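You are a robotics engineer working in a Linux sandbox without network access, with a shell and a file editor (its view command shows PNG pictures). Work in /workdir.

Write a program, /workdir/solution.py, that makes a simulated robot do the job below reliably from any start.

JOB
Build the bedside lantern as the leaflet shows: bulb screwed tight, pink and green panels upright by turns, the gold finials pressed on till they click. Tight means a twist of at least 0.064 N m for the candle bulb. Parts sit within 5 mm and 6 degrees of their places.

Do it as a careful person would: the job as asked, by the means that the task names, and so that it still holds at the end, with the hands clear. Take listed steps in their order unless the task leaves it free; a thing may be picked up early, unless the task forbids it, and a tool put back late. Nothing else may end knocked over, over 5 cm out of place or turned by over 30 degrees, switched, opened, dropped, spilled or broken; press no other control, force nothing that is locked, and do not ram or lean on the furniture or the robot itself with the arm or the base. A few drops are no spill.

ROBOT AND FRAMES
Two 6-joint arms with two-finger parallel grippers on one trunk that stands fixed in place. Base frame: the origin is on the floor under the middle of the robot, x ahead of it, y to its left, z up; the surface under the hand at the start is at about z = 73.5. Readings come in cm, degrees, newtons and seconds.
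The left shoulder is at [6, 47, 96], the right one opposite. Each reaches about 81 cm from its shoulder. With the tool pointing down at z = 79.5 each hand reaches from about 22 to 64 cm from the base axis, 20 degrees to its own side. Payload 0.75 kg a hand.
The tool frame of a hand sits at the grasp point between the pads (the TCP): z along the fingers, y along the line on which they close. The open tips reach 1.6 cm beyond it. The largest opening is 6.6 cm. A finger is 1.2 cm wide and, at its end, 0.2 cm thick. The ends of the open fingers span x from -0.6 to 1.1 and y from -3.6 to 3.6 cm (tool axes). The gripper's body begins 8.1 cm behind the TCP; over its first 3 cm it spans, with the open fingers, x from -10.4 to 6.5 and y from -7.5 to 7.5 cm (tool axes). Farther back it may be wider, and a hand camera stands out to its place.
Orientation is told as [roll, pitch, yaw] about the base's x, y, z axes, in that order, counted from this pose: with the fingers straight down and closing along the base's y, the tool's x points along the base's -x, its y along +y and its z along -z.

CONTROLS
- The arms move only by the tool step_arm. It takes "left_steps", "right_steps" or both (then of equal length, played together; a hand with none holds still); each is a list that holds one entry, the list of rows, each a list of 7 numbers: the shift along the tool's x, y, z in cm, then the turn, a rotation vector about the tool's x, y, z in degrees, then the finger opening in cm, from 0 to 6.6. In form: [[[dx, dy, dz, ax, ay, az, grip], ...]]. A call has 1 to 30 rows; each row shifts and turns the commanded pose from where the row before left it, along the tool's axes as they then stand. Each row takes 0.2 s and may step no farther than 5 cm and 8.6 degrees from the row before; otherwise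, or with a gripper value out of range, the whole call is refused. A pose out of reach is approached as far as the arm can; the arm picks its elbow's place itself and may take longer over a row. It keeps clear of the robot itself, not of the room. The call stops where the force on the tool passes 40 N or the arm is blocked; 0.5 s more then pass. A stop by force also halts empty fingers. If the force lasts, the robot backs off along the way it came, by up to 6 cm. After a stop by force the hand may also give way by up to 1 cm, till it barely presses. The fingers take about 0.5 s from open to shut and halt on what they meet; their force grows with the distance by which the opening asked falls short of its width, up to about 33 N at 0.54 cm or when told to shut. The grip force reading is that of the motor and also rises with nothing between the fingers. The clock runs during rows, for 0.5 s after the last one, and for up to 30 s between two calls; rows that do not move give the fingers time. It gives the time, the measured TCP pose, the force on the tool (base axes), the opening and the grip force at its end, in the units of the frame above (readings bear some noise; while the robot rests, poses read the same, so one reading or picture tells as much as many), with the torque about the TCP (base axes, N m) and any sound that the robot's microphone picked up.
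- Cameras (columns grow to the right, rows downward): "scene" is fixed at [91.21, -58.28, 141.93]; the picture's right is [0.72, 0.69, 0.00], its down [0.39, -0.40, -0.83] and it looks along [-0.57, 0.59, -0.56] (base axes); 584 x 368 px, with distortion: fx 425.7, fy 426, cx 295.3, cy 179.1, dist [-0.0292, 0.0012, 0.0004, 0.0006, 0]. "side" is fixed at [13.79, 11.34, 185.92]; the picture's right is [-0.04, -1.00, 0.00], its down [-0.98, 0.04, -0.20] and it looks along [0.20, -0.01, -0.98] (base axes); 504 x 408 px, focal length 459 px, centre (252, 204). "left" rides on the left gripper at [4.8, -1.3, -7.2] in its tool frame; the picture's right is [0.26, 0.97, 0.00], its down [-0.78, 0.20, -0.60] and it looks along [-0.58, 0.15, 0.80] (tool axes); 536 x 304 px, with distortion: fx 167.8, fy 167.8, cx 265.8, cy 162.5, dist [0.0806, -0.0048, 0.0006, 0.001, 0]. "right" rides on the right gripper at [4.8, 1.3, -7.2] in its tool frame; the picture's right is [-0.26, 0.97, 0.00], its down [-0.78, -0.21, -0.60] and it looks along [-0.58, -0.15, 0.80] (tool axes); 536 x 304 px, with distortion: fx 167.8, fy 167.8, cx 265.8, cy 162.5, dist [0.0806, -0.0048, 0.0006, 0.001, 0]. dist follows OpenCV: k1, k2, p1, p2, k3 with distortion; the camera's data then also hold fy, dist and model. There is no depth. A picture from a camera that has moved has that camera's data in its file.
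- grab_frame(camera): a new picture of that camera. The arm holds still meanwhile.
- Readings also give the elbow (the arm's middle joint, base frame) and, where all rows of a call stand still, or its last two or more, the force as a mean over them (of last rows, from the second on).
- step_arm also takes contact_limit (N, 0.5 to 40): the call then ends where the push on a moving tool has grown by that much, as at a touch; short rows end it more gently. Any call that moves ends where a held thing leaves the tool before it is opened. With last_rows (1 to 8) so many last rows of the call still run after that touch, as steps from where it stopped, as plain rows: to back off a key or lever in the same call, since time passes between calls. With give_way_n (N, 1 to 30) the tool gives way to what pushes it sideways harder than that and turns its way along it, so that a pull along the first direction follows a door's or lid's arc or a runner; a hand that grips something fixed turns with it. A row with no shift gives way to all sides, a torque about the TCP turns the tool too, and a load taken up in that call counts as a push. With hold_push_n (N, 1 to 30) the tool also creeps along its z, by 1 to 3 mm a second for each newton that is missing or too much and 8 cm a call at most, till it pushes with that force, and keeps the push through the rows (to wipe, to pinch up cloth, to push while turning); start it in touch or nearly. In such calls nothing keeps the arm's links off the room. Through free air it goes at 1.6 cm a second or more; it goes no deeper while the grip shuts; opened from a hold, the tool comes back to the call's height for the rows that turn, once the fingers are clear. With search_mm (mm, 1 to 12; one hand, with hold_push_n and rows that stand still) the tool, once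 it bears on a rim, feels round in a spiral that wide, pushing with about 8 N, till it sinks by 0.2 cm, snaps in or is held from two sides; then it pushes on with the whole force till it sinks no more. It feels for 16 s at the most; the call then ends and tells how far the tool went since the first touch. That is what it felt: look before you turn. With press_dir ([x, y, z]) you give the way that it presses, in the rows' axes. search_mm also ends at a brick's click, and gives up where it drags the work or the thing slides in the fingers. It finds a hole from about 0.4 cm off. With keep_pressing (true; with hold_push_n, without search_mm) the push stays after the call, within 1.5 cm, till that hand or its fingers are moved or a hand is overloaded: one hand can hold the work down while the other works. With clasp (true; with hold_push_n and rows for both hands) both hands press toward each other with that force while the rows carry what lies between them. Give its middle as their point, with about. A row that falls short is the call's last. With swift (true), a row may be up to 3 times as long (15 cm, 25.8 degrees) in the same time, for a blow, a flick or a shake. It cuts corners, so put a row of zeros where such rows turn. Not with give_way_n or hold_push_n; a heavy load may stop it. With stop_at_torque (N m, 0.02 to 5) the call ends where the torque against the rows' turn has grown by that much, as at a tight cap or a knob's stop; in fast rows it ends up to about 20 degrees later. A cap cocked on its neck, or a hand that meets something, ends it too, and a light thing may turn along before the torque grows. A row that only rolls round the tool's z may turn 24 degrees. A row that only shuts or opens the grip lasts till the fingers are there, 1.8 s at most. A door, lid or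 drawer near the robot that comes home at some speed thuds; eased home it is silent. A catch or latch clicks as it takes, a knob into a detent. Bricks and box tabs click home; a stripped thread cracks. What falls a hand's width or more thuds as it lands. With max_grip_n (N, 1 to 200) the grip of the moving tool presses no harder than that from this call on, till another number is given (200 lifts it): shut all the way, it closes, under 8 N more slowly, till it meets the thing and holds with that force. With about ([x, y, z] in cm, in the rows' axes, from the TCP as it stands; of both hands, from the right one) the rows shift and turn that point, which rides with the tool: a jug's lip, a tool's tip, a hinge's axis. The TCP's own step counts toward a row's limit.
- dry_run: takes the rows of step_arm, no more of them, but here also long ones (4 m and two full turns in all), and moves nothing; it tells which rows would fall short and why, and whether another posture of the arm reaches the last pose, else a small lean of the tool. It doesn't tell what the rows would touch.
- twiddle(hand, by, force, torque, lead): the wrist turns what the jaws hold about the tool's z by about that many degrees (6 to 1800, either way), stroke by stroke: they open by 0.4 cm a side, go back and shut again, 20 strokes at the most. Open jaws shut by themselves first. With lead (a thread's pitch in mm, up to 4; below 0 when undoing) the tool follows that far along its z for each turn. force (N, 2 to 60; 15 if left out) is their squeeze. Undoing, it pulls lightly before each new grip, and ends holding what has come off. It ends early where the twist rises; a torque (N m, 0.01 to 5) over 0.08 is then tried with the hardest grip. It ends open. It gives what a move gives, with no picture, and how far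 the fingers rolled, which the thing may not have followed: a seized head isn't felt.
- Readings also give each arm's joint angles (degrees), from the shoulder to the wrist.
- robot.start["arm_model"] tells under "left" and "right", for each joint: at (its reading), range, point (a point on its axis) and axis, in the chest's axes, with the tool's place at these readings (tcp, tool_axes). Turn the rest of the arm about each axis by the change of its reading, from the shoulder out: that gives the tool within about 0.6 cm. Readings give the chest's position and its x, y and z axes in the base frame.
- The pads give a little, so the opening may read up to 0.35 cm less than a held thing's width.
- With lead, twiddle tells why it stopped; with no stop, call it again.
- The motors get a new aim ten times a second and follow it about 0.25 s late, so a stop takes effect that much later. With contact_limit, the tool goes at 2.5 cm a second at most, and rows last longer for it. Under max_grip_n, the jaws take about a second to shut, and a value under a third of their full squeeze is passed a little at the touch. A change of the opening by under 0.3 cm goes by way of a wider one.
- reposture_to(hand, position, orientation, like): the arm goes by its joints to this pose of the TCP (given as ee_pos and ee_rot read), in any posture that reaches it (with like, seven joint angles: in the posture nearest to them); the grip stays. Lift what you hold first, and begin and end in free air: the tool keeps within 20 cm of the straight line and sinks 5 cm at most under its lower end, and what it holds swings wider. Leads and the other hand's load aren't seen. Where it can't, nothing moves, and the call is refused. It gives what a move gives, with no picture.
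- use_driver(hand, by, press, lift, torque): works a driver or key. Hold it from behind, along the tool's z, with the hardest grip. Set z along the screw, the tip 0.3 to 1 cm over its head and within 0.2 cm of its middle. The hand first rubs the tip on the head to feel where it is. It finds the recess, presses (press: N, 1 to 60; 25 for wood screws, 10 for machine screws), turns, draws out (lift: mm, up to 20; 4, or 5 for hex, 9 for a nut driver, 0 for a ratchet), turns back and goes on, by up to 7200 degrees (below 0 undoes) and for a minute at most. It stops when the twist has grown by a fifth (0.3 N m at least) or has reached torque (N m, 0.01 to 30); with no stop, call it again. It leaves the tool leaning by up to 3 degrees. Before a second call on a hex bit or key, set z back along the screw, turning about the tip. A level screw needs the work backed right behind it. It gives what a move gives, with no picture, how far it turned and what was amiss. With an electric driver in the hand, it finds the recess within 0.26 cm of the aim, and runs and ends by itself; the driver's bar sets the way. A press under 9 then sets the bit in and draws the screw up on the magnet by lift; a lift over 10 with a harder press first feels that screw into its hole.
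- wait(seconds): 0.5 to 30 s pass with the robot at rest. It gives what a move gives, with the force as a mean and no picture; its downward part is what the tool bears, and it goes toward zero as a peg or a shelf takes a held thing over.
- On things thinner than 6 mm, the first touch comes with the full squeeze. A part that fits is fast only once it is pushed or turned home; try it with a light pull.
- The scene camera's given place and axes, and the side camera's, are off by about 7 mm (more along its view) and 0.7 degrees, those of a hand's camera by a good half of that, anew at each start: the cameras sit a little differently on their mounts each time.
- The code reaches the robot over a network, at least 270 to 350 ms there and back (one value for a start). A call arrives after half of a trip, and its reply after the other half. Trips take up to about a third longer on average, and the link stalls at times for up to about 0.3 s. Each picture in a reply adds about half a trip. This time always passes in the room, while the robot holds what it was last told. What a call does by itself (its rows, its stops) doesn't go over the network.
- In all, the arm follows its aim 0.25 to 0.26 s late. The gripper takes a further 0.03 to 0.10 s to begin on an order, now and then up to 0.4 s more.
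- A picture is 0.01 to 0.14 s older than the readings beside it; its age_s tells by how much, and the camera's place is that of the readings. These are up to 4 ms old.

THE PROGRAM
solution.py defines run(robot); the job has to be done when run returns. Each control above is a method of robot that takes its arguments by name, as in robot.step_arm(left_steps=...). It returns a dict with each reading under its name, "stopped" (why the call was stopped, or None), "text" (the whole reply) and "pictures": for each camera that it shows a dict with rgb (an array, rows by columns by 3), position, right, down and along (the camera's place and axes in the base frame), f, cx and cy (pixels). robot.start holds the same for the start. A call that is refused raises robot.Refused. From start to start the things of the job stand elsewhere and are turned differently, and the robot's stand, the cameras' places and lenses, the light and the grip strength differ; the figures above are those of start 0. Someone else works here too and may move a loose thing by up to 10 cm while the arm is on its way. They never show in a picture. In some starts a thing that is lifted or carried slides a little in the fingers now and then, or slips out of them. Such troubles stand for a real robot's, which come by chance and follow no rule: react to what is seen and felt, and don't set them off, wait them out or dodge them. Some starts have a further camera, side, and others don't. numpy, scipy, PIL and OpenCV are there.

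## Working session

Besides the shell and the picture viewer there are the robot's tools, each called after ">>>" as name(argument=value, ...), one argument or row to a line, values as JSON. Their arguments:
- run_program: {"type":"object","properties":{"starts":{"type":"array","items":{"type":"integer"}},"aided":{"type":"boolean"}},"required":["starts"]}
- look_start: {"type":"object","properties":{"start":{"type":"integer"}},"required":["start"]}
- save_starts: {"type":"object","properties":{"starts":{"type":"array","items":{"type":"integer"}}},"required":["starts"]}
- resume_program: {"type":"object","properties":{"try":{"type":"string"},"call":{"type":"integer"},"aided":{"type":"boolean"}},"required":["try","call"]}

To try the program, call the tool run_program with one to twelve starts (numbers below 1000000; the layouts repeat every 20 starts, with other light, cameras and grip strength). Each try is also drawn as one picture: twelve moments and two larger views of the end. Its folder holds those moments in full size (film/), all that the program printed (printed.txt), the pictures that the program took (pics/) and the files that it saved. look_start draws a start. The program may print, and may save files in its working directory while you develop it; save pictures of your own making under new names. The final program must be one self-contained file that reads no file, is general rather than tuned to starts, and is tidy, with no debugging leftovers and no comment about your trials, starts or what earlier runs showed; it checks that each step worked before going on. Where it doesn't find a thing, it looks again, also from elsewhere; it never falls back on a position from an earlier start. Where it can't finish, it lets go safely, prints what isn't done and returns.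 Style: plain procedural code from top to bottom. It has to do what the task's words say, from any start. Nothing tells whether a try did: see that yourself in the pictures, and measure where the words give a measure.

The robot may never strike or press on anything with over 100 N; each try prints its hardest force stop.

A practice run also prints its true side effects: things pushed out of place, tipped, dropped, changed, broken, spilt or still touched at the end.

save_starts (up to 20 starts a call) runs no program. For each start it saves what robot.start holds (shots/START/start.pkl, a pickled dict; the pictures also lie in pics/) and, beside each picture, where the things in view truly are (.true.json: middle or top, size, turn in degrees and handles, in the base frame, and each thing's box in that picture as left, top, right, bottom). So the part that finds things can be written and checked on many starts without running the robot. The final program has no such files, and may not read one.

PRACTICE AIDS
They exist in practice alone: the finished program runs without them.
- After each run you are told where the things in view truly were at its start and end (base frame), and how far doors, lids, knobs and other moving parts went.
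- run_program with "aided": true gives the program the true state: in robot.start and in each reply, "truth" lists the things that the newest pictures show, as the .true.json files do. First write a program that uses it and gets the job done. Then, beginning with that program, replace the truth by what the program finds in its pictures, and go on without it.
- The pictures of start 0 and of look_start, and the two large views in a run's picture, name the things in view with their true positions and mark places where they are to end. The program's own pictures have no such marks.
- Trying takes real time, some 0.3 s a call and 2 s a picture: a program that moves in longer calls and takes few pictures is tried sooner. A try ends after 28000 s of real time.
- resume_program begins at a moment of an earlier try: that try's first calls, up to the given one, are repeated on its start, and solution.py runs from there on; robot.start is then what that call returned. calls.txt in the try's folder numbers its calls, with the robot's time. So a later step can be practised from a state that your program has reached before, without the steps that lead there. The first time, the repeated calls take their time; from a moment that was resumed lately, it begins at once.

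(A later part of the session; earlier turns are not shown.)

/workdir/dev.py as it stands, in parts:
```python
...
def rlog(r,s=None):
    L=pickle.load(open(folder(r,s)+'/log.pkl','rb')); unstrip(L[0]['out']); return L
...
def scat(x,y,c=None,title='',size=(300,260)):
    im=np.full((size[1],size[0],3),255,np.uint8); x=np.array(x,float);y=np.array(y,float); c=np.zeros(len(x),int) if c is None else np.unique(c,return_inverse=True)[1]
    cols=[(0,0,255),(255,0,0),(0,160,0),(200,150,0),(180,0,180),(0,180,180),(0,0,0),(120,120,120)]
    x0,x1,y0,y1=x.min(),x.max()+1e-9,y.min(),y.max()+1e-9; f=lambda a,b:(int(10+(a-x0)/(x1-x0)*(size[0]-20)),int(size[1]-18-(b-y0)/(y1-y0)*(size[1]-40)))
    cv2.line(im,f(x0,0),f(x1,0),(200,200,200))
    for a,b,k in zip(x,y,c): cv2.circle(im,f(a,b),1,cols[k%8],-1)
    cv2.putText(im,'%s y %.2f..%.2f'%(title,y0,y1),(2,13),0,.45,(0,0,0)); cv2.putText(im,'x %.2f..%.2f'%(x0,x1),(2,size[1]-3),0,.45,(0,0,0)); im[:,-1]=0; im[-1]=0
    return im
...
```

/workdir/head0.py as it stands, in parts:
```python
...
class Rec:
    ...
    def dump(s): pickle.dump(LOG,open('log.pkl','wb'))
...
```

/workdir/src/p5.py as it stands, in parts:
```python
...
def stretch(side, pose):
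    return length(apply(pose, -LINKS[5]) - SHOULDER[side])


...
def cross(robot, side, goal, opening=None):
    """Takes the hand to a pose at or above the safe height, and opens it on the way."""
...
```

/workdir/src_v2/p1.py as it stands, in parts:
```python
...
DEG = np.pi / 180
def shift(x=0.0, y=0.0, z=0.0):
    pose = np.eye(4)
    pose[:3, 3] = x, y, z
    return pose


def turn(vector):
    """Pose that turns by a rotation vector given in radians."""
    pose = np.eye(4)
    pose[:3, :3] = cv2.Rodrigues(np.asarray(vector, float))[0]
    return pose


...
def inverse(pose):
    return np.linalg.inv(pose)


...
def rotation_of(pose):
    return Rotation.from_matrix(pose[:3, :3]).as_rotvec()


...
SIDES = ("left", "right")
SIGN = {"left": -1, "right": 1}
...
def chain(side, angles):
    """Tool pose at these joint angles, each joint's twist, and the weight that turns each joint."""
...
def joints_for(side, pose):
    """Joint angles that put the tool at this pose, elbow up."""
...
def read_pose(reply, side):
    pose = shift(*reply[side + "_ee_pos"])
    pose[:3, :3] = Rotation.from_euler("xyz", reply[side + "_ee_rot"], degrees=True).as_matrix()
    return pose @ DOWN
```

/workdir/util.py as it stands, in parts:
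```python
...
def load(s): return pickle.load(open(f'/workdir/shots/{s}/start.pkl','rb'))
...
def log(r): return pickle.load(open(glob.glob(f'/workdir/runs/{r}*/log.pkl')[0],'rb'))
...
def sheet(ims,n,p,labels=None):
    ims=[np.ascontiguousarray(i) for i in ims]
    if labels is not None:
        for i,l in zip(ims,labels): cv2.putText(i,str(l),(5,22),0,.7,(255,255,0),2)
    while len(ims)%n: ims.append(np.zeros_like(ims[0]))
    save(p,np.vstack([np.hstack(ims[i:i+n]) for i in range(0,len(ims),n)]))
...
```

View /workdir/v/a.png

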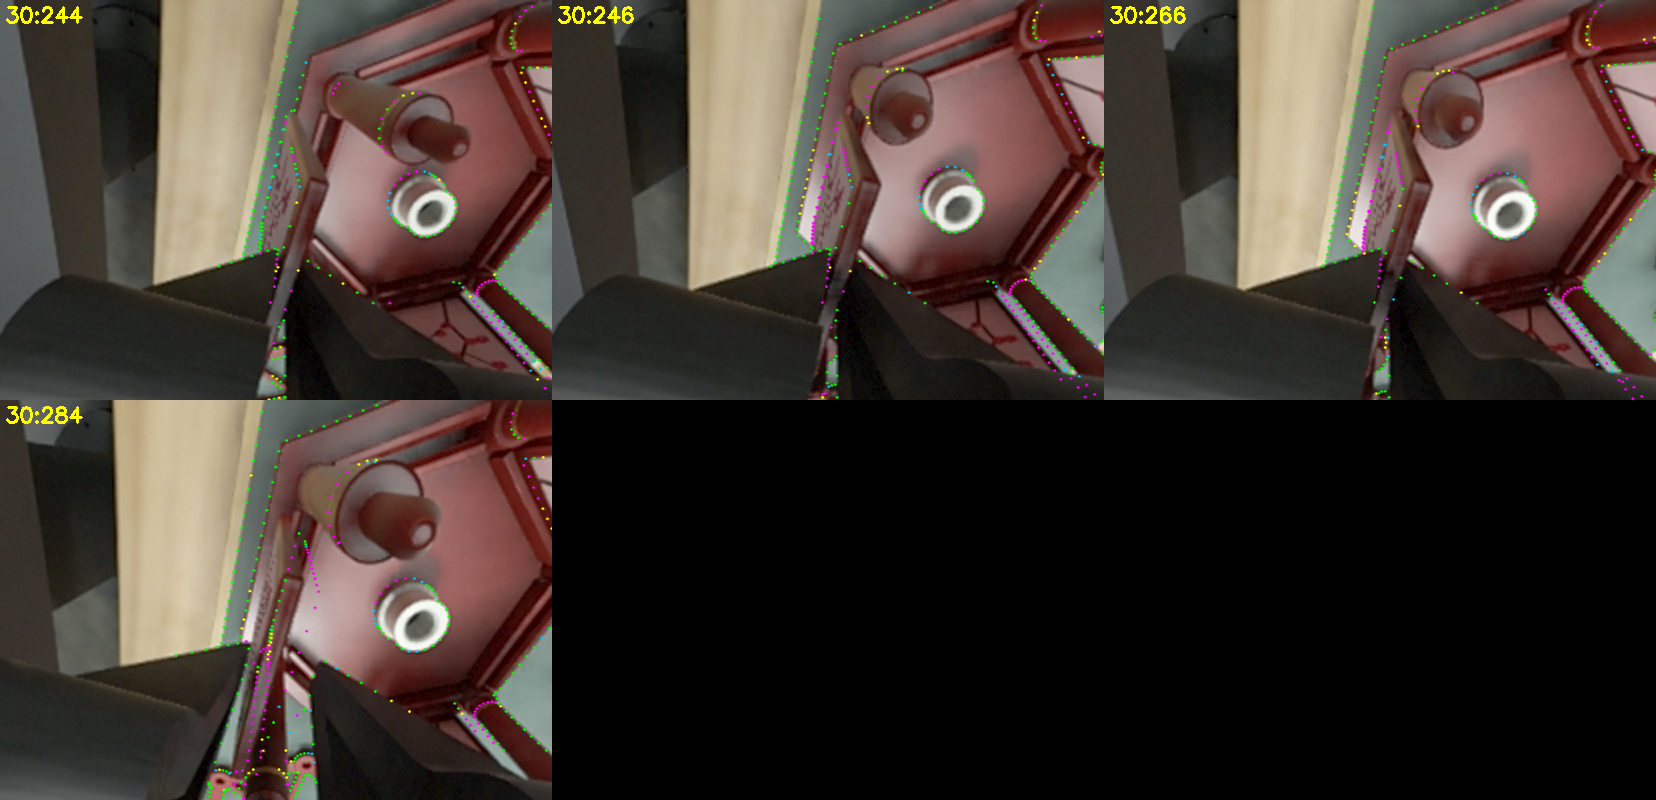

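```bash
cd /workdir && cat > jt.py <<'E'
from dev import *
r,s,a,b=map(int,sys.argv[1:5]); L=rlog(r,s)
for i in range(a,b+1):
    l=L[i]
    if l['name']!='step_arm': continue
    side='left' if 'left_steps' in l['kw'] else 'right'; A=l['arms'][side]
    q=joints_for(side,read_pose(l['out'],side))/DEG; c=joints_for(side,A['command'])/DEG
    aim=A['aim']/DEG if A['aim'] is not None else q*np.nan
    print(i,len(l['kw'][side+'_steps'][0]),'q',q.round(1),'q-aim',q-aim,'q-cmd',q-c,'way',A['way'].astype(int),'F',l['out'][side+'_contact_force'])
print(A['trim'])
E
python jt.py 12 30 390 406;python jt.py 12 30 423 438
```

```text
391 10 q [59.8 37.2 59.6 -0.2 82.5 30.8] q-aim [ 0.11  0.41 -0.74  0.26  0.51  0.11] q-cmd [ 0.1   0.58  0.16 -0.06  0.16  0.47] way [ 1  1  1  1 -1 -1] F [0.2, -2.0, 2.5]
393 7 q [57.4 34.7 64.8  1.  79.3 27.8] q-aim [ 0.22  0.82 -0.67 -0.13  0.38 -0.03] q-cmd [ 0.21  1.04  0.09 -0.33  0.14  0.36] way [-1  1  1  1 -1 -1] F [2.6, -3.2, 2.1]
395 12 q [57.4 34.5 66.4 -0.  78.4 28.6] q-aim [ 0.2   0.11 -0.18  0.31  0.34  0.34] q-cmd [ 0.27  1.71  0.47  0.07 -0.77  0.7 ] way [-1 -1  1  1  1 -1] F [5.0, -8.0, -1.9]
396 4 q [57.6 34.5 66.6 -0.1 77.5 28.7] q-aim [ 0.4  -0.24 -0.88  0.24  0.62  0.45] q-cmd [ 0.48  0.22 -0.22 -0.    0.44  0.81] way [-1  1  1  1 -1 -1] F [-0.5, -0.3, 12.6]
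397 7 q [57.4 34.4 64.5  1.1 79.5 28.3] q-aim [ 0.23  0.44 -0.87 -0.04  0.51  0.32] q-cmd [ 0.31  0.9  -0.21 -0.29  0.33  0.68] way [-1  1  1  1 -1 -1] F [1.0, -2.7, 2.1]
399 14 q [57.4 34.5 66.4  0.1 78.6 28.4] q-aim [ 0.23  0.19 -0.32  0.38  0.56  0.28] q-cmd [ 0.41  0.76  0.1   0.1  -0.55  0.78] way [-1  1  1  1  1 -1] F [0.6, -3.0, 2.8]
400 4 q [57.5 34.3 66.9  0.1 77.3 28.4] q-aim [ 0.34 -0.33 -0.76  0.4   0.49  0.28] q-cmd [ 0.52  0.24 -0.34  0.12  0.46  0.78] way [-1  1  1  1 -1 -1] F [2.1, -5.5, 14.1]
401 7 q [56.9 34.2 65.7  1.2 78.8 27.7] q-aim [ 0.02  0.55 -0.25 -0.01  0.08  0.12] q-cmd [ 0.2   1.11  0.17 -0.29  0.06  0.62] way [-1  1  1  1 -1 -1] F [3.6, -4.3, 2.1]
403 12 q [56.9 34.1 67.1  0.  78.4 28. ] q-aim [ 0.04 -0.    0.02  0.31  0.54  0.11] q-cmd [ 0.23  0.73  0.43  0.01 -0.57  0.67] way [-1  1  1  1  1 -1] F [0.4, -0.8, 0.3]
404 4 q [57.  34.2 67.9  0.2 76.7 28. ] q-aim [ 0.04 -0.27  0.    0.47  0.06  0.08] q-cmd [0.24 0.46 0.41 0.17 0.02 0.63] way [-1  1  1  1 -1 -1] F [1.0, -0.7, 2.9]
405 3 q [56.9 34.6 68.3  0.3 76.1 27.9] q-aim [ 0.02 -0.13 -0.18  0.53  0.19 -0.06] q-cmd [0.21 0.6  0.23 0.23 0.15 0.5 ] way [-1  1  1  1 -1 -1] F [0.9, -1.7, 2.5]
406 4 q [56.9 34.9 68.7  0.3 75.3 27.8] q-aim [ 0.01 -0.19 -0.41  0.53  0.48 -0.07] q-cmd [ 0.2   0.55 -0.01  0.23  0.44  0.48] way [-1  1  1  1 -1 -1] F [-0.6, 0.5, 6.5]
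[[-0.16 -0.58 -0.47  0.1   0.87 -0.3 ]
 [-0.06  0.35 -1.46  0.33  0.29 -0.36]]
423 10 q [ 47.3  11.1 101.2  -0.   66.8  78.1] q-aim [ 0.15 -0.06 -0.19  0.31  0.14  0.02] q-cmd [0.23 0.26 0.21 0.15 0.16 0.43] way [-1  1  1 -1 -1 -1] F [0.8, -0.5, 3.2]
425 7 q [47.8 15.4 95.3 -0.5 70.  78.8] q-aim [-0.03 -0.13  0.02  0.16 -0.13  0.03] q-cmd [ 0.11  0.26  0.29  0.14 -0.03  0.22] way [ 1  1  1 -1 -1  1] F [1.4, -0.4, 2.2]
427 14 q [47.9 16.1 96.5 -0.3 67.1 78.8] q-aim [ 0.03  0.02  0.02 -0.04  0.4   0.13] q-cmd [ 0.16  0.38  0.27 -0.23 -0.05  0.57] way [ 1  1  1  1  1 -1] F [-1.2, 2.0, 2.3]
428 4 q [47.8 16.1 96.6  0.2 65.5 78.6] q-aim [-0.05 -0.52 -0.58  0.39  0.09 -0.02] q-cmd [ 0.08 -0.16 -0.34  0.21  0.13  0.42] way [ 1  1  1  1 -1 -1] F [2.2, -2.2, 15.2]
429 7 q [47.9 15.5 95.3 -0.5 69.9 78.9] q-aim [ 0.09  0.09 -0.2   0.14 -0.05  0.12] q-cmd [ 0.22  0.44  0.05  0.19 -0.01  0.29] way [ 1  1  1 -1 -1  1] F [-0.3, -0.8, 1.3]
431 13 q [47.9 16.  96.7 -0.3 66.8 78.9] q-aim [ 0.11 -0.02  0.14 -0.17  0.25  0.23] q-cmd [ 0.28  0.39  0.29 -0.35 -0.2   0.68] way [-1  1  1  1  1 -1] F [0.4, -0.3, 7.5]
432 4 q [47.8 16.  96.8  0.  65.7 78.6] q-aim [ 0.02 -0.59 -0.49  0.18  0.4   0.02] q-cmd [ 0.2  -0.18 -0.34 -0.    0.42  0.46] way [-1  1  1  1 -1 -1] F [0.5, -2.0, 16.4]
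433 7 q [47.8 15.1 96.4 -0.6 69.4 78.6] q-aim [ 0.07  0.16  0.23 -0.07 -0.22 -0.04] q-cmd [ 0.25  0.56  0.38  0.06 -0.2   0.2 ] way [-1  1  1 -1 -1  1] F [2.0, -2.5, 1.9]
435 12 q [47.8 15.7 97.4 -0.3 66.7 78.7] q-aim [-0.01  0.12  0.14 -0.08  0.5   0.06] q-cmd [ 0.22  0.59  0.4  -0.27  0.05  0.5 ] way [-1  1  1  1  1 -1] F [2.9, -1.1, 1.1]
436 4 q [47.6 16.3 97.8 -0.1 65.6 78.6] q-aim [-0.14  0.09 -0.14  0.07  0.63 -0.02] q-cmd [ 0.09  0.57  0.11 -0.12  0.53  0.42] way [-1  1  1  1 -1 -1] F [-1.1, 1.7, 2.7]
437 3 q [47.6 16.6 98.2 -0.2 64.8 78.6] q-aim [-0.15  0.07 -0.19  0.07  0.7  -0.03] q-cmd [ 0.08  0.55  0.06 -0.12  0.6   0.42] way [-1  1  1  1 -1 -1] F [-0.9, 1.2, 4.8]
438 4 q [47.6 16.8 98.7 -0.  63.7 78.4] q-aim [-0.15 -0.28 -0.32  0.18  0.7  -0.17] q-cmd [ 0.08  0.2  -0.07 -0.01  0.59  0.28] way [-1  1  1  1 -1 -1] F [1.2, 0.2, 11.6]
[[-0.31 -0.56 -0.34 -0.01  0.2  -0.43]
 [-0.1   0.37 -0.47  0.07  0.36 -0.24]]
```

```bash
cd /workdir && cat > jid.py <<'E'
from dev import *
import os
D=[]
for f in sorted(glob.glob('runs/01[12]_*')):
    L=pickle.load(open(f+'/log.pkl','rb')); last={s:joints_for(s,read_pose(L[0]['out'],s))/DEG for s in SIDES}
    for i,l in enumerate(L):
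        if l['name']=='step_arm':
            side='left' if 'left_steps' in l['kw'] else 'right'; A=l['arms'][side]; rows=np.array(l['kw'][side+'_steps'][0])
            nxt=L[i+1]['name'] if i+1<len(L) else ''
            if nxt=='grab_frame' or len(rows)<30:
                C=[A['command']]
                for r in rows[::-1]: C.append(C[-1]@inverse(shift(*r[:3])@turn(r[3:6]*DEG)))
                c=np.array([joints_for(side,T)/DEG for T in C[::-1]])
                q=joints_for(side,read_pose(l['out'],side))/DEG
                D.append(dict(run=f[5:],i=i,side=side,c=c,q=q,q0=last[side],aim=None if A['aim'] is None else A['aim']/DEG,held=A['held'],F=np.array(l['out'][side+'_contact_force']),z=read_pose(l['out'],side)[2,3],stopped=l['out']['stopped'],nxt=nxt,way=A['way'],grip=rows[-1,6]))
        if 'left_ee_pos' in l['out']:
            for s in SIDES: last[s]=joints_for(s,read_pose(l['out'],s))/DEG
pickle.dump(D,open('jid.pkl','wb')); print(len(D))
E
python jid.py; cat > jid2.py <<'E'
from dev import *
D=[d for d in pickle.load(open('jid.pkl','rb')) if d['nxt']=='grab_frame' and not d['stopped'] and d['aim'] is not None and d['grip']>0 and len(d['c'])>4]
print(len(D))
E=np.array([d['q']-d['c'][-1] for d in D]); LD=np.array([chain(d['side'],d['q']*DEG)[2] for d in D]); W=np.array([d['way'] for d in D]); T=np.array([d['q']-d['q0'] for d in D])
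print('q-aim sd',np.array([d['q']-d['aim'] for d in D]).std(0))
V=np.array([d['c'][-1]-d['c'][-2] for d in D]); V2=np.array([d['c'][-2]-d['c'][-4] for d in D])
ims=[]
for j in range(6):
    ims+=[scat(LD[:,j],E[:,j].clip(-3,3),W[:,j],f'j{j} e/load'),scat(T[:,j].clip(-6,6),E[:,j].clip(-3,3),W[:,j],f'j{j} e/travel'),scat(V[:,j].clip(-1.5,1.5),E[:,j].clip(-3,3),W[:,j],f'j{j} e/lastv')]
sheet(ims,6,'v/a.png')
E
python jid2.py
```

```text
3950
1244
q-aim sd [0.15 0.36 0.6  0.17 0.38 0.25]
```

View /workdir/v/a.png

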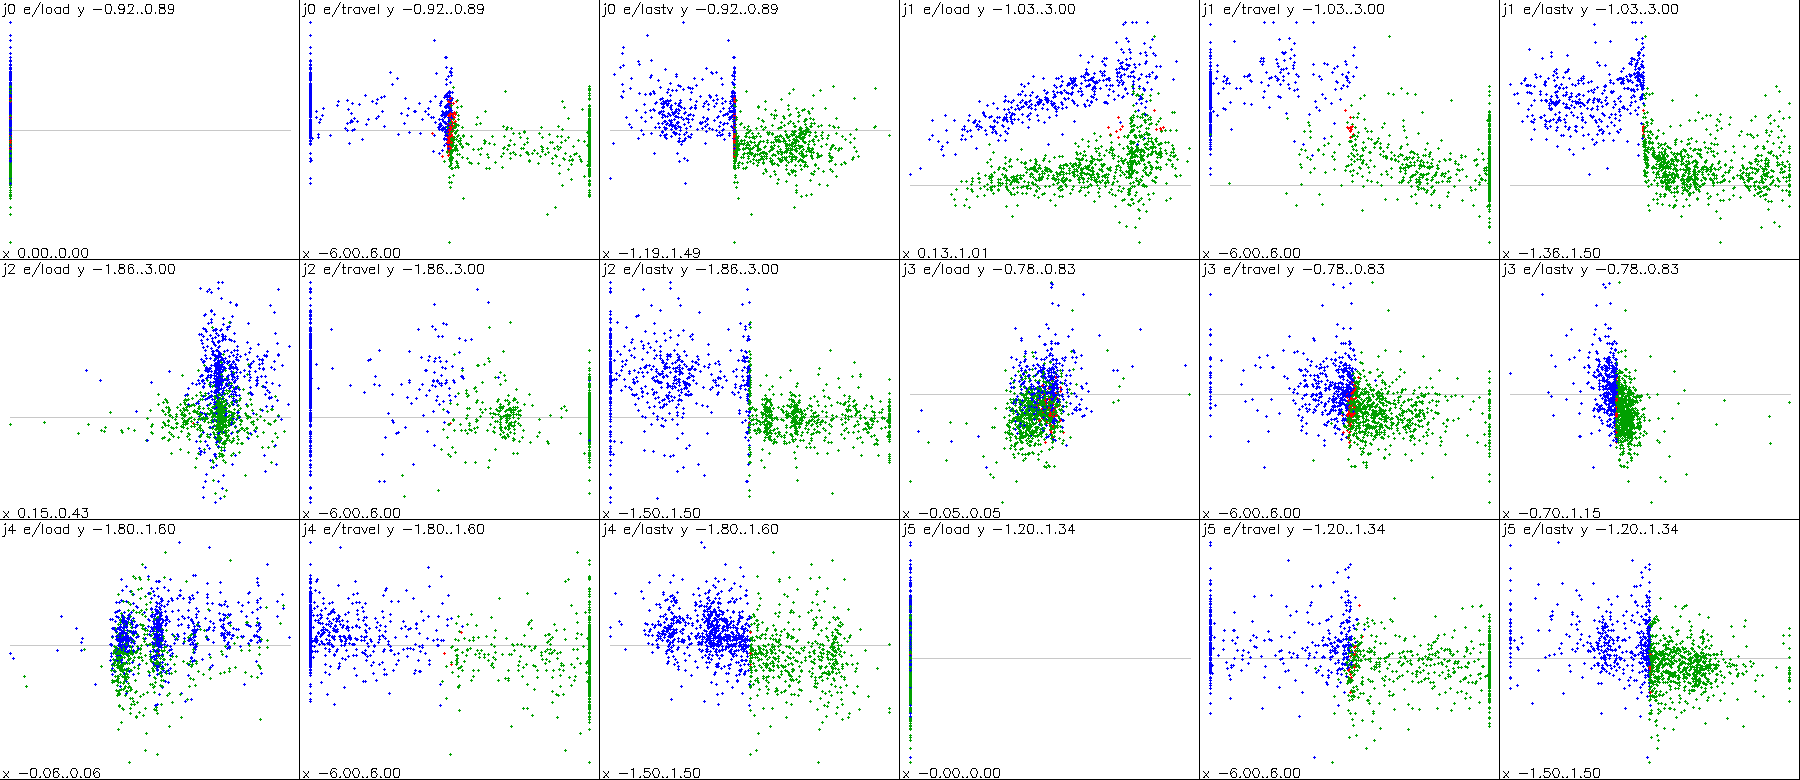

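```bash
cd /workdir && cat > jid3.py <<'E'
from dev import *
D=[d for d in pickle.load(open('jid.pkl','rb')) if d['nxt']=='grab_frame' and not d['stopped'] and d['aim'] is not None and d['grip']>=0 and len(d['c'])>4 and d['held'] not in('crown','base')]
E=np.array([d['q']-d['c'][-1] for d in D]); LD=np.array([chain(d['side'],d['q']*DEG)[2] for d in D]); W=np.array([d['way'] for d in D])
R=np.zeros_like(E)
for j in range(6):
    A=np.c_[np.ones(len(D)),W[:,j],LD[:,j],LD[:,j]*W[:,j]] if j in(1,2) else np.c_[np.ones(len(D)),W[:,j],LD[:,j]]
    w=np.ones(len(D))
    for _ in range(5):
        p=np.linalg.lstsq(A*w[:,None],E[:,j]*w,rcond=None)[0]; R[:,j]=E[:,j]-A@p; w=1/np.sqrt(1+(R[:,j]/(2*R[:,j].std()))**2)
    print(j,p,R[:,j].std())
C=[]
for d,r in zip(D,R):
    a=chain(d['side'],(d['q']-r)*DEG)[0]; b=chain(d['side'],d['q']*DEG)[0]
    C.append(np.r_[(b-a)[:3,3],rotation_of(b@inverse(a))/DEG])
C=np.array(C); print(C.std(0)); print(np.corrcoef(C.T)); print(np.corrcoef(R.T))
ims=[]
for run in ['012_start30','012_start27','012_start3']:
    k=[i for i,d in enumerate(D) if d['run']==run and d['side']=='left']
    for j in range(6): ims.append(scat([D[i]['i'] for i in k],C[k,j].clip(-1.2,1.2),None,run[4:]+' '+'xyzabc'[j]))
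sheet(ims,6,'v/a.png')
for lag in (1,2,4,8):
    k=np.array([i for i in range(len(D)-lag) if D[i]['run']==D[i+lag]['run'] and D[i]['side']==D[i+lag]['side']])
    print(lag,(C[k]-C[k+lag]).std(0)/2**.5,(R[k]-R[k+lag]).std(0)/2**.5)
E
python jid3.py
```

```text
0 [ 0.01 -0.12  0.  ] 0.1717887632062428
1 [ 0.01 -0.4   1.58 -0.51] 0.42877239388330846
2 [ 0.1   0.02  0.72 -1.33] 0.6913137054100991
3 [-0.02 -0.09  6.63] 0.18654821976220132
4 [ 0.04 -0.19  4.1 ] 0.4001354881267892
5 [ 0.06 -0.14  0.  ] 0.2934238879740516
[0.14 0.15 0.31 0.32 0.24 0.22]
[[ 1.   -0.04  0.13 -0.2  -0.29  0.2 ]
 [-0.04  1.   -0.33  0.4   0.18 -0.01]
 [ 0.13 -0.33  1.   -0.35 -0.67  0.04]
 [-0.2   0.4  -0.35  1.    0.31 -0.  ]
 [-0.29  0.18 -0.67  0.31  1.    0.  ]
 [ 0.2  -0.01  0.04 -0.    0.    1.  ]]
[[ 1.   -0.03  0.02 -0.17 -0.    0.45]
 [-0.03  1.   -0.68 -0.04  0.56  0.18]
 [ 0.02 -0.68  1.    0.03 -0.85 -0.21]
 [-0.17 -0.04  0.03  1.   -0.01 -0.43]
 [-0.    0.56 -0.85 -0.01  1.    0.16]
 [ 0.45  0.18 -0.21 -0.43  0.16  1.  ]]
1 [0.1  0.09 0.24 0.25 0.21 0.17] [0.12 0.3  0.5  0.16 0.32 0.21]
2 [0.11 0.1  0.25 0.28 0.22 0.17] [0.13 0.33 0.51 0.17 0.33 0.22]
4 [0.12 0.12 0.28 0.3  0.24 0.18] [0.15 0.35 0.54 0.18 0.35 0.24]
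8 [0.13 0.13 0.29 0.31 0.23 0.18] [0.16 0.34 0.52 0.17 0.34 0.23]
```

View /workdir/v/a.png

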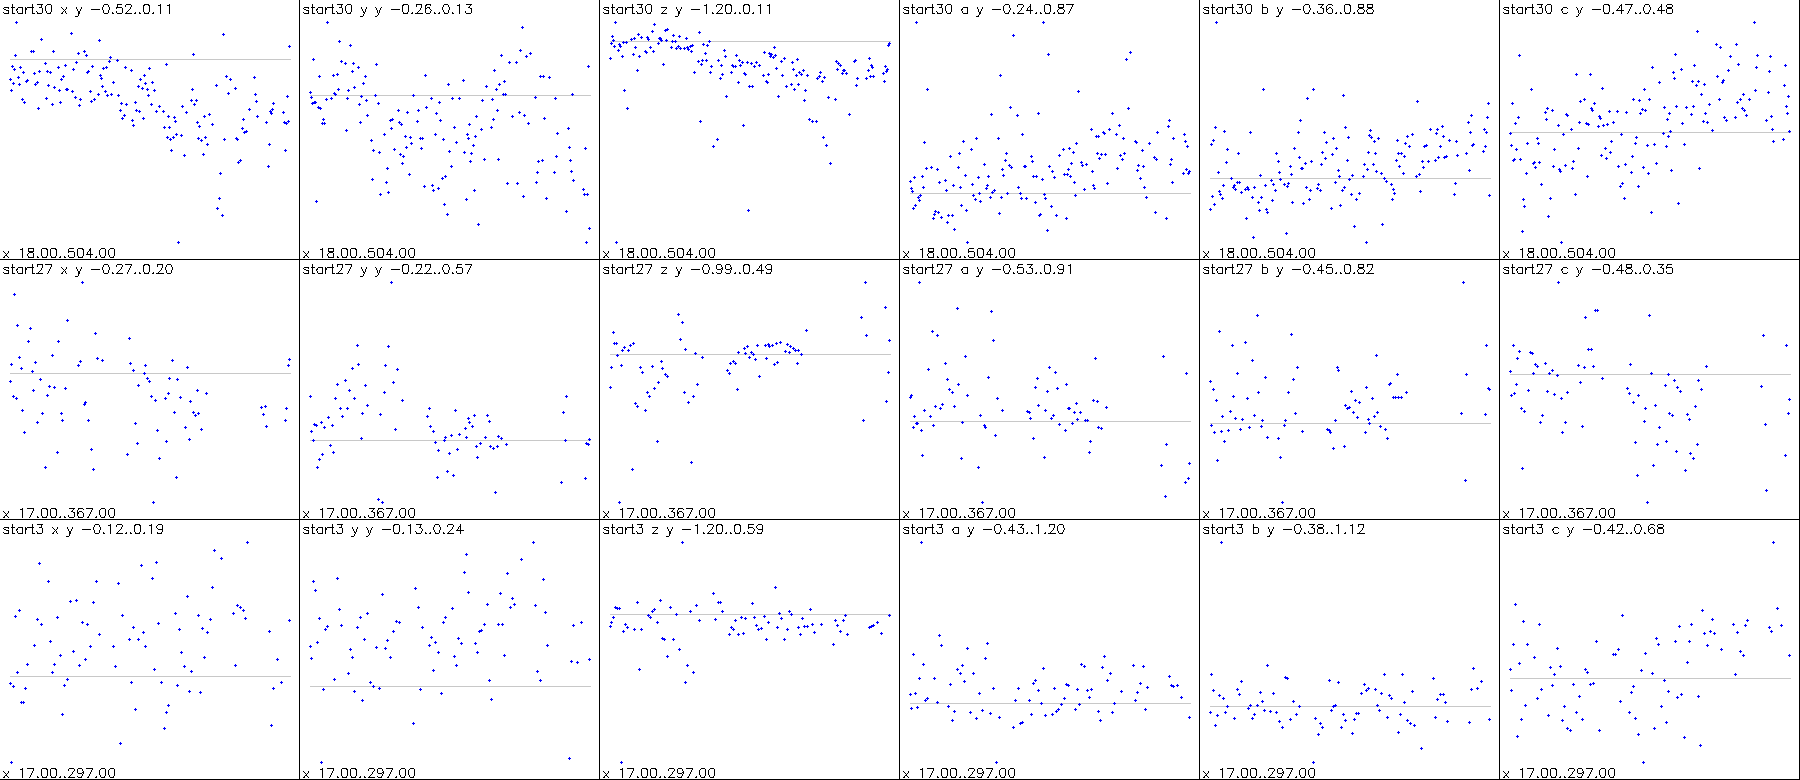

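```bash
cd /workdir && grep -c "search_mm" runs/*/calls.txt | grep -v ":0"; grep -l "search_mm" *.py src*/*.py; head -5 runs/012_start30/calls.txt; cat > jid4.py <<'E'
exec(open('jid3.py').read().split('ims=[]')[0])
print('MAD',1.48*np.median(abs(C-np.median(C,0)),0))
for d,c,r in zip(D,C,R):
    if d['run'] in('012_start30','012_start3') and abs(c[2])>.6:
        print(d['run'],d['i'],len(d['c']),c,r,'q',d['q'].round(),'way',d['way'],'stretch %.1f'%stretch(d['side'],chain(d['side'],d['c'][-1]*DEG)[0]),d['held'],'dq',(d['q']-d['q0']).round(1))
E
python jid4.py | tail -22
```

```text
1 0.9 s reposture_to
2 2.0 s reposture_to
3 4.3 s step_arm
4 6.0 s step_arm
5 10.0 s step_arm
012_start30 537 7 [ 0.06  0.07 -0.65 -0.42  0.32 -0.04] [-0.04  0.84 -0.41  0.09  0.08 -0.04] q [ 60.  39.  60. -18.  58.  39.] way [ 1.  1.  1. -1. -1.  1.] stretch 55.0 pink 2 dq [ 0.7  0.1 -1.6 -0.9  3.5  0.9]
012_start30 555 7 [ 0.13  0.07 -0.82 -0.42  0.48  0.05] [-0.16  1.04 -0.49  0.33 -0.03 -0.3 ] q [ 60.  39.  61. -19.  57.  38.] way [-1.  1.  1. -1. -1.  1.] stretch 54.8 pink 2 dq [-0.6 -0.6  0.9 -0.2  1.8 -0.6]
012_start30 557 7 [ 0.02  0.03 -0.92 -0.64  0.74  0.14] [-0.13  1.04 -0.4   0.54  0.15 -0.49] q [ 60.  39.  62. -19.  55.  39.] way [ 1.  1.  1. -1. -1.  1.] stretch 54.6 pink 2 dq [ 0.1 -0.8  1.3 -0.6 -1.2  0.3]
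012_start30 559 7 [-0.04  0.09 -0.88 -0.69  0.49  0.42] [-0.01  0.97 -0.28  0.33 -0.01 -0.57] q [ 60.  38.  63. -20.  55.  39.] way [ 1.  1.  1. -1. -1.  1.] stretch 54.5 pink 2 dq [ 0.2 -0.4  0.4 -0.7 -0.6  0.3]
012_start30 563 8 [ 0.16 -0.04 -0.88 -0.64  0.4  -0.03] [-0.18  0.97 -0.25  0.12 -0.02 -0.19] q [ 61.  38.  63. -21.  55.  40.] way [ 1.  1.  1. -1. -1.  1.] stretch 54.5 pink 2 dq [ 1.2 -0.1 -1.4 -1.4  3.4  1.4]
012_start30 565 7 [ 0.17 -0.01 -0.81 -0.74  0.36  0.01] [-0.15  1.05 -0.53  0.11  0.23 -0.31] q [ 61.  38.  62. -21.  55.  42.] way [ 1.  1.  1. -1. -1.  1.] stretch 54.5 pink 2 dq [ 0.4 -0.1 -0.1 -0.5  0.4  1.2]
012_start30 571 7 [ 0.16  0.11 -0.71 -0.38  0.57 -0.05] [-0.18  1.08 -0.79  0.54  0.22 -0.41] q [ 61.  37.  66. -23.  50.  42.] way [ 1.  1.  1. -1. -1.  1.] stretch 53.6 pink 2 dq [ 0.2 -1.2  4.7 -2.3 -5.6  1.6]
012_start30 579 7 [ 0.16  0.01 -1.12 -0.77  0.74  0.05] [-0.25  1.3  -0.49  0.56  0.06 -0.55] q [ 61.  36.  69. -23.  49.  43.] way [ 1.  1.  1. -1. -1.  1.] stretch 53.0 pink 2 dq [ 0.1 -1.7  2.5 -0.6  1.7  0.7]
012_start30 581 7 [ 0.18  0.08 -1.12 -0.85  0.37 -0.09] [-0.09  1.46 -0.64 -0.06  0.11 -0.03] q [ 61.  36.  69. -25.  48.  45.] way [ 1.  1.  1. -1. -1.  1.] stretch 52.8 pink 2 dq [ 0.4 -0.3  0.4 -1.6 -0.6  1.6]
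012_start30 588 12 [ 0.21  0.2  -0.65 -0.72  0.18 -0.15] [ 0.01  1.35 -1.45 -0.55  0.69  0.6 ] q [ 59.  40.  59.  21.  52. -39.] way [ 1.  1.  1.  1. -1. -1.] stretch 55.0 pink 2 dq [  0.3   1.   32.1   3.  -26.4  -8.9]
012_start30 590 8 [ 0.94  0.03 -1.21 -0.93 -0.88  0.11] [-0.53  1.84 -1.27 -0.98 -0.01 -0.54] q [ 61.  37.  65.  22.  50. -40.] way [ 1.  1.  1.  1. -1. -1.] stretch 53.6 pink 2 dq [ 1.7 -2.5  6.   1.2 -2.9 -0.8]
012_start30 592 6 [ 0.15  0.12 -1.63 -1.47  0.51  0.1 ] [-0.02  2.08 -1.02 -0.38  0.47  0.18] q [ 62.  37.  66.  23.  50. -39.] way [ 1.  1.  1.  1. -1. -1.] stretch 53.5 pink 2 dq [ 0.7 -0.   0.6  0.9  0.6  1. ]
012_start30 594 7 [ 0.09  0.15 -1.68 -1.33  0.63 -0.04] [ 0.02  2.03 -0.8  -0.19  0.19  0.21] q [ 62.  37.  66.  23.  50. -39.] way [-1.  1.  1.  1. -1. -1.] stretch 53.5 pink 2 dq [-0.1 -0.2  0.2  0.1 -0.3 -0.1]
012_start30 598 7 [ 0.23  0.2  -1.45 -1.07  0.5  -0.36] [-0.03  1.9  -0.92 -0.33  0.04  0.51] q [ 62.  37.  66.  23.  49. -39.] way [-1.  1.  1.  1. -1. -1.] stretch 53.5 pink 2 dq [ 0.  -0.2 -1.6  0.6  3.4  0.8]
012_start30 602 7 [ 0.2   0.15 -1.68 -1.49  0.55 -0.38] [ 0.02  2.1  -0.97 -0.62  0.24  0.76] q [ 62.  37.  66.  23.  49. -38.] way [ 1.  1.  1.  1. -1. -1.] stretch 53.4 pink 2 dq [ 0.2 -0.  -1.2  0.4  3.1  1.1]
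012_start30 606 7 [ 0.21  0.23 -1.01 -0.85  0.22 -0.14] [ 0.01  1.57 -1.13 -0.47  0.3   0.45] q [ 61.  36.  65.  23.  50. -39.] way [-1.  1.  1.  1. -1. -1.] stretch 53.6 pink 2 dq [-0.5  0.1 -3.   0.5  4.2  0.4]
012_start30 610 7 [ 0.25  0.26 -1.48 -1.24  0.32 -0.12] [ 0.01  2.13 -1.34 -0.58  0.33  0.47] q [ 61.  36.  67.  23.  50. -39.] way [ 1.  1.  1.  1. -1. -1.] stretch 53.3 pink 2 dq [ 0.2 -0.4 -0.2  0.3  2.4  0.8]
012_start30 622 8 [ 0.16  0.24 -1.53 -1.19  0.29 -0.14] [ 0.09  2.03 -1.02 -0.54  0.05  0.46] q [ 62.  37.  67.  23.  49. -39.] way [ 1.  1.  1.  1. -1. -1.] stretch 53.2 pink 2 dq [ 0.4 -0.8  0.6  0.9  2.3  0.4]
012_start30 624 8 [ 0.22  0.16 -1.63 -1.45  0.4  -0.16] [ 0.    2.13 -1.11 -0.63  0.31  0.52] q [ 62.  37.  67.  23.  49. -39.] way [-1.  1.  1.  1. -1. -1.] stretch 53.2 pink 2 dq [-0.1 -0.3 -0.1  0.   0.3 -0. ]
012_start30 626 7 [ 0.23  0.3  -1.48 -1.25  0.29 -0.01] [ 0.04  2.22 -1.48 -0.58  0.4   0.41] q [ 62.  37.  67.  23.  50. -39.] way [-1.  1.  1.  1. -1. -1.] stretch 53.2 pink 2 dq [-0.  -0.2 -0.3  0.2  0.1 -0.3]
012_start30 634 7 [ 0.14  0.34 -1.61 -1.44  0.51 -0.17] [ 0.15  2.39 -1.58 -0.69  0.49  0.82] q [ 62.  36.  68.  23.  49. -39.] way [ 1.  1.  1.  1. -1. -1.] stretch 52.9 pink 2 dq [ 0.7 -0.9  0.7  0.3  2.5  1.1]
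012_start30 647 8 [ 0.1   0.39 -1.24 -1.02  0.48 -0.09] [ 0.14  2.11 -1.7  -0.42  0.57  0.64] q [ 62.  38.  65.  23.  50. -38.] way [ 1.  1.  1.  1. -1. -1.] stretch 53.6 pink 2 dq [ 0.8 -0.1 -1.   0.6  3.3  0.7]
```

```bash
cd /workdir && cat > jid5.py <<'E'
from dev import *
D=[d for d in pickle.load(open('jid.pkl','rb')) if d['nxt']=='grab_frame' and not d['stopped'] and d['aim'] is not None and len(d['c'])>4 and d['held'] not in('crown','base')]
def run_len(c):
    # monotone travel of the command at the end
    d=np.diff(c)[::-1]; s=np.sign(d[0]); t=0
    for x in d:
        if x*s<-1e-3: break
        t+=x
    return t
TH=np.array([1,3,2.5,1,1.2,1])
for d in D:
    d['t']=np.array([run_len(d['c'][:,j]) for j in range(6)]); d['e']=d['q']-d['c'][-1]; d['ld']=chain(d['side'],d['q']*DEG)[2]; d['v']=d['c'][-1]-d['c'][-2]; d['v2']=d['c'][-2]-d['c'][-3]
pickle.dump(D,open('jid5.pkl','wb'))
for run in sorted({d['run'] for d in D}):
  for side in SIDES:
    S=[d for d in D if d['run']==run and d['side']==side and d['i']<260]
    if len(S)<40: continue
    out=[]
    for j in range(6):
        s=[d for d in S if abs(d['t'][j])>TH[j]]
        w=np.array([np.sign(d['t'][j]) for d in s]); ld=np.array([d['ld'][j] for d in s]); e=np.array([d['e'][j] for d in s])
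        A=np.c_[np.ones(len(s)),w,ld-.7,(ld-.7)*w] if j==1 else np.c_[np.ones(len(s)),w]
        p=np.linalg.lstsq(A,e,rcond=None)[0]; out.append('%s sd%.2f'%(p,1.48*np.median(abs(e-A@p))))
    print(run,side[0],len(S),*out)
E
python jid5.py
```

```text
011_start0 l 60 [-0.07 -0.1 ] sd0.11 [ 1.24 -0.77  2.15 -0.18] sd0.19 [ 0.04 -0.42] sd0.36 [-0.08 -0.11] sd0.22 [ 0.25 -0.13] sd0.29 [ 0.14 -0.17] sd0.25
011_start13 l 73 [-0.03 -0.15] sd0.20 [ 1.12 -0.87  1.28 -0.85] sd0.20 [ 0.39 -0.46] sd0.36 [-0.05 -0.1 ] sd0.12 [ 0.03 -0.24] sd0.23 [-0.08 -0.01] sd0.31
011_start16 l 73 [ 0.05 -0.12] sd0.19 [ 1.15 -0.76  1.61 -0.63] sd0.18 [ 0.27 -0.34] sd0.32 [-0.07 -0.03] sd0.06 [ 0.16 -0.12] sd0.33 [ 0.1  -0.19] sd0.18
011_start18 l 57 [-0.05 -0.17] sd0.09 [ 1.18 -0.79  1.72 -0.87] sd0.30 [ 0.24 -0.49] sd0.53 [-0.1  -0.14] sd0.18 [ 0.23 -0.13] sd0.48 [ 0.08 -0.17] sd0.16
011_start3 l 60 [-0.02 -0.11] sd0.10 [ 1.08 -0.83  1.47 -0.57] sd0.12 [ 0.23 -0.47] sd0.35 [-0.   -0.09] sd0.14 [ 0.18 -0.19] sd0.33 [-0.08 -0.13] sd0.14
011_start7 l 52 [ 0.01 -0.14] sd0.14 [ 1.14 -0.74  1.2  -1.01] sd0.22 [ 0.48 -0.57] sd0.48 [ 0.02 -0.2 ] sd0.17 [-0.08 -0.28] sd0.32 [-0.11 -0.17] sd0.23
011_start9 l 43 [ 0.15 -0.27] sd0.16 [ 1.61 -0.66  2.84 -0.09] sd0.44 [-0.67 -0.15] sd0.91 [-0.09 -0.05] sd0.09 [ 0.68 -0.03] sd0.49 [ 0.32 -0.15] sd0.30
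012_start16 l 73 [ 0.06 -0.12] sd0.06 [ 0.98 -0.77  1.32 -0.57] sd0.18 [ 0.59 -0.41] sd0.27 [-0.05 -0.07] sd0.14 [-0.05 -0.15] sd0.28 [ 0.06 -0.09] sd0.15
012_start18 l 74 [-0.03 -0.18] sd0.08 [ 1.02 -0.79  1.42 -0.83] sd0.14 [ 0.56 -0.5 ] sd0.28 [-0.03 -0.13] sd0.13 [-0.02 -0.17] sd0.23 [ 0.08 -0.15] sd0.14
012_start20 l 76 [ 0.04 -0.12] sd0.13 [ 1.06 -0.78  1.63 -0.86] sd0.23 [ 0.45 -0.45] sd0.46 [-0.03 -0.04] sd0.13 [ 0.05 -0.21] sd0.29 [ 0.08 -0.1 ] sd0.17
012_start27 l 74 [ 0.01 -0.09] sd0.10 [ 1.14 -0.68  1.97  0.29] sd0.20 [ 0.28 -0.29] sd0.61 [-0.01 -0.18] sd0.13 [ 0.19 -0.12] sd0.29 [-0.   -0.17] sd0.21
012_start29 l 51 [-0.   -0.12] sd0.14 [ 0.86 -0.82  0.57 -1.3 ] sd0.23 [ 0.85 -0.48] sd0.35 [-0.04 -0.14] sd0.29 [-0.08 -0.19] sd0.30 [-0.04 -0.1 ] sd0.16
012_start29 r 42 [-0.06 -0.14] sd0.10 [ 1.09 -0.81  1.39 -1.07] sd0.12 [ 0.54 -0.47] sd0.25 [ 0.09 -0.15] sd0.26 [-0.12 -0.21] sd0.23 [-0.16 -0.12] sd0.23
012_start3 l 79 [-0.07 -0.14] sd0.08 [ 1.1  -0.78  1.42 -0.54] sd0.21 [ 0.48 -0.43] sd0.32 [-0.12 -0.12] sd0.19 [ 0.07 -0.16] sd0.27 [ 0.03 -0.15] sd0.15
012_start30 l 90 [ 0.15 -0.16] sd0.16 [ 1.18 -0.74  1.81 -0.4 ] sd0.20 [ 0.43 -0.33] sd0.23 [-0.03 -0.09] sd0.17 [ 0.01 -0.08] sd0.26 [ 0.17 -0.13] sd0.22
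012_start8 l 41 [-0.05 -0.1 ] sd0.10 [ 1.06 -0.82  1.17  0.29] sd0.25 [ 0.51 -0.48] sd0.49 [-0.03 -0.15] sd0.15 [ 0.07 -0.26] sd0.43 [-0.09 -0.13] sd0.16
012_start8 r 45 [-0.12 -0.11] sd0.09 [ 1.08 -0.85  2.22 -0.21] sd0.22 [ 0.18 -0.34] sd0.42 [ 0.05 -0.11] sd0.20 [ 0.2  -0.29] sd0.42 [-0.05 -0.07] sd0.16
```

```bash
cd /workdir && cat > jid6.py <<'E'
from dev import *
from scipy.optimize import least_squares
D=pickle.load(open('jid.pkl','rb'))
for d in D:
    d['ld']=chain(d['side'],d['q']*DEG)[2]; T,J,_=chain(d['side'],d['q']*DEG); d['T']=T; d['J']=J
    # torque of a unit weight at tool x offset
    d['lx']=J[3:].T@np.cross(T[:3,0],-Z); d['ly']=J[3:].T@np.cross(T[:3,1],-Z)*SIGN[d['side']]; d['lz']=J[3:].T@np.cross(T[:3,2],-Z)
    d['free']=d['nxt']=='grab_frame' and not d['stopped'] and d['aim'] is not None and len(d['c'])>4 and d['held'] not in('crown','base')
    d['fine']=d['free'] and len(d['c'])<12 and d['z']<93 and abs(d['q']-d['q0']).max()<15
K=np.array([43,265,227,10,37,10.])
def predict(d,p,off=0):
    sag=p[0:6]*d['ld']+p[6:12]+(p[24]*d['lx']+p[25]*d['ly'])/K*10; f=p[12:18]+p[18:24]*abs(d['ld'])
    q=d['q0']
    for c in d['c'][1:]: q=np.clip(q,c+off+sag-f,c+off+sag+f)
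    return q
def cart(d,r):
    tw=d['J']@(r*DEG); w=tw[3:]; return np.r_[tw[:3]+np.cross(w,d['T'][:3,3]),w/DEG]
p0=np.r_[0,1.55,1.4,6,4,0, np.zeros(6), .13,.33,.2,.11,.18,.14, 0,.65,.8,0,0,0, 0,0]
S=[d for d in D if d['free'] and d['i']<300][::2]
def res(p): return np.concatenate([cart(d,d['q']-predict(d,p))/[.1,.1,.1,.17,.17,.17] for d in S]+[(p-p0)*.3])
if __name__=='__main__':
    r=least_squares(res,p0,loss='soft_l1',max_nfev=12); p=r.x
    for k,n in enumerate(['sag/load','sag0','f0','f/load']): print(n,p[6*k:6*k+6])
    print(p[24:]); pickle.dump(p,open('jp.pkl','wb'))
    for q in(p0,p):
        C=np.array([cart(d,d['q']-predict(d,q)) for d in D if d['fine']]); print(len(C),1.48*np.median(abs(C),0),C.std(0))
E
time python jid6.py
```

```text
sag/load [0.   1.53 0.42 5.35 2.78 0.  ]
sag0 [-0.    0.05  0.23 -0.    0.04  0.03]
f0 [0.12 0.21 0.59 0.08 0.16 0.12]
f/load [ 0.    0.82 -0.43  1.67 -0.13 -0.  ]
[-0.03  0.02]
762 [0.12 0.11 0.16 0.21 0.19 0.21] [0.19 0.2  0.37 0.41 0.27 0.26]
762 [0.12 0.11 0.15 0.2  0.18 0.21] [0.19 0.19 0.37 0.4  0.27 0.26]
real	0m14.583s
user	0m15.404s
sys	0m0.067s
```

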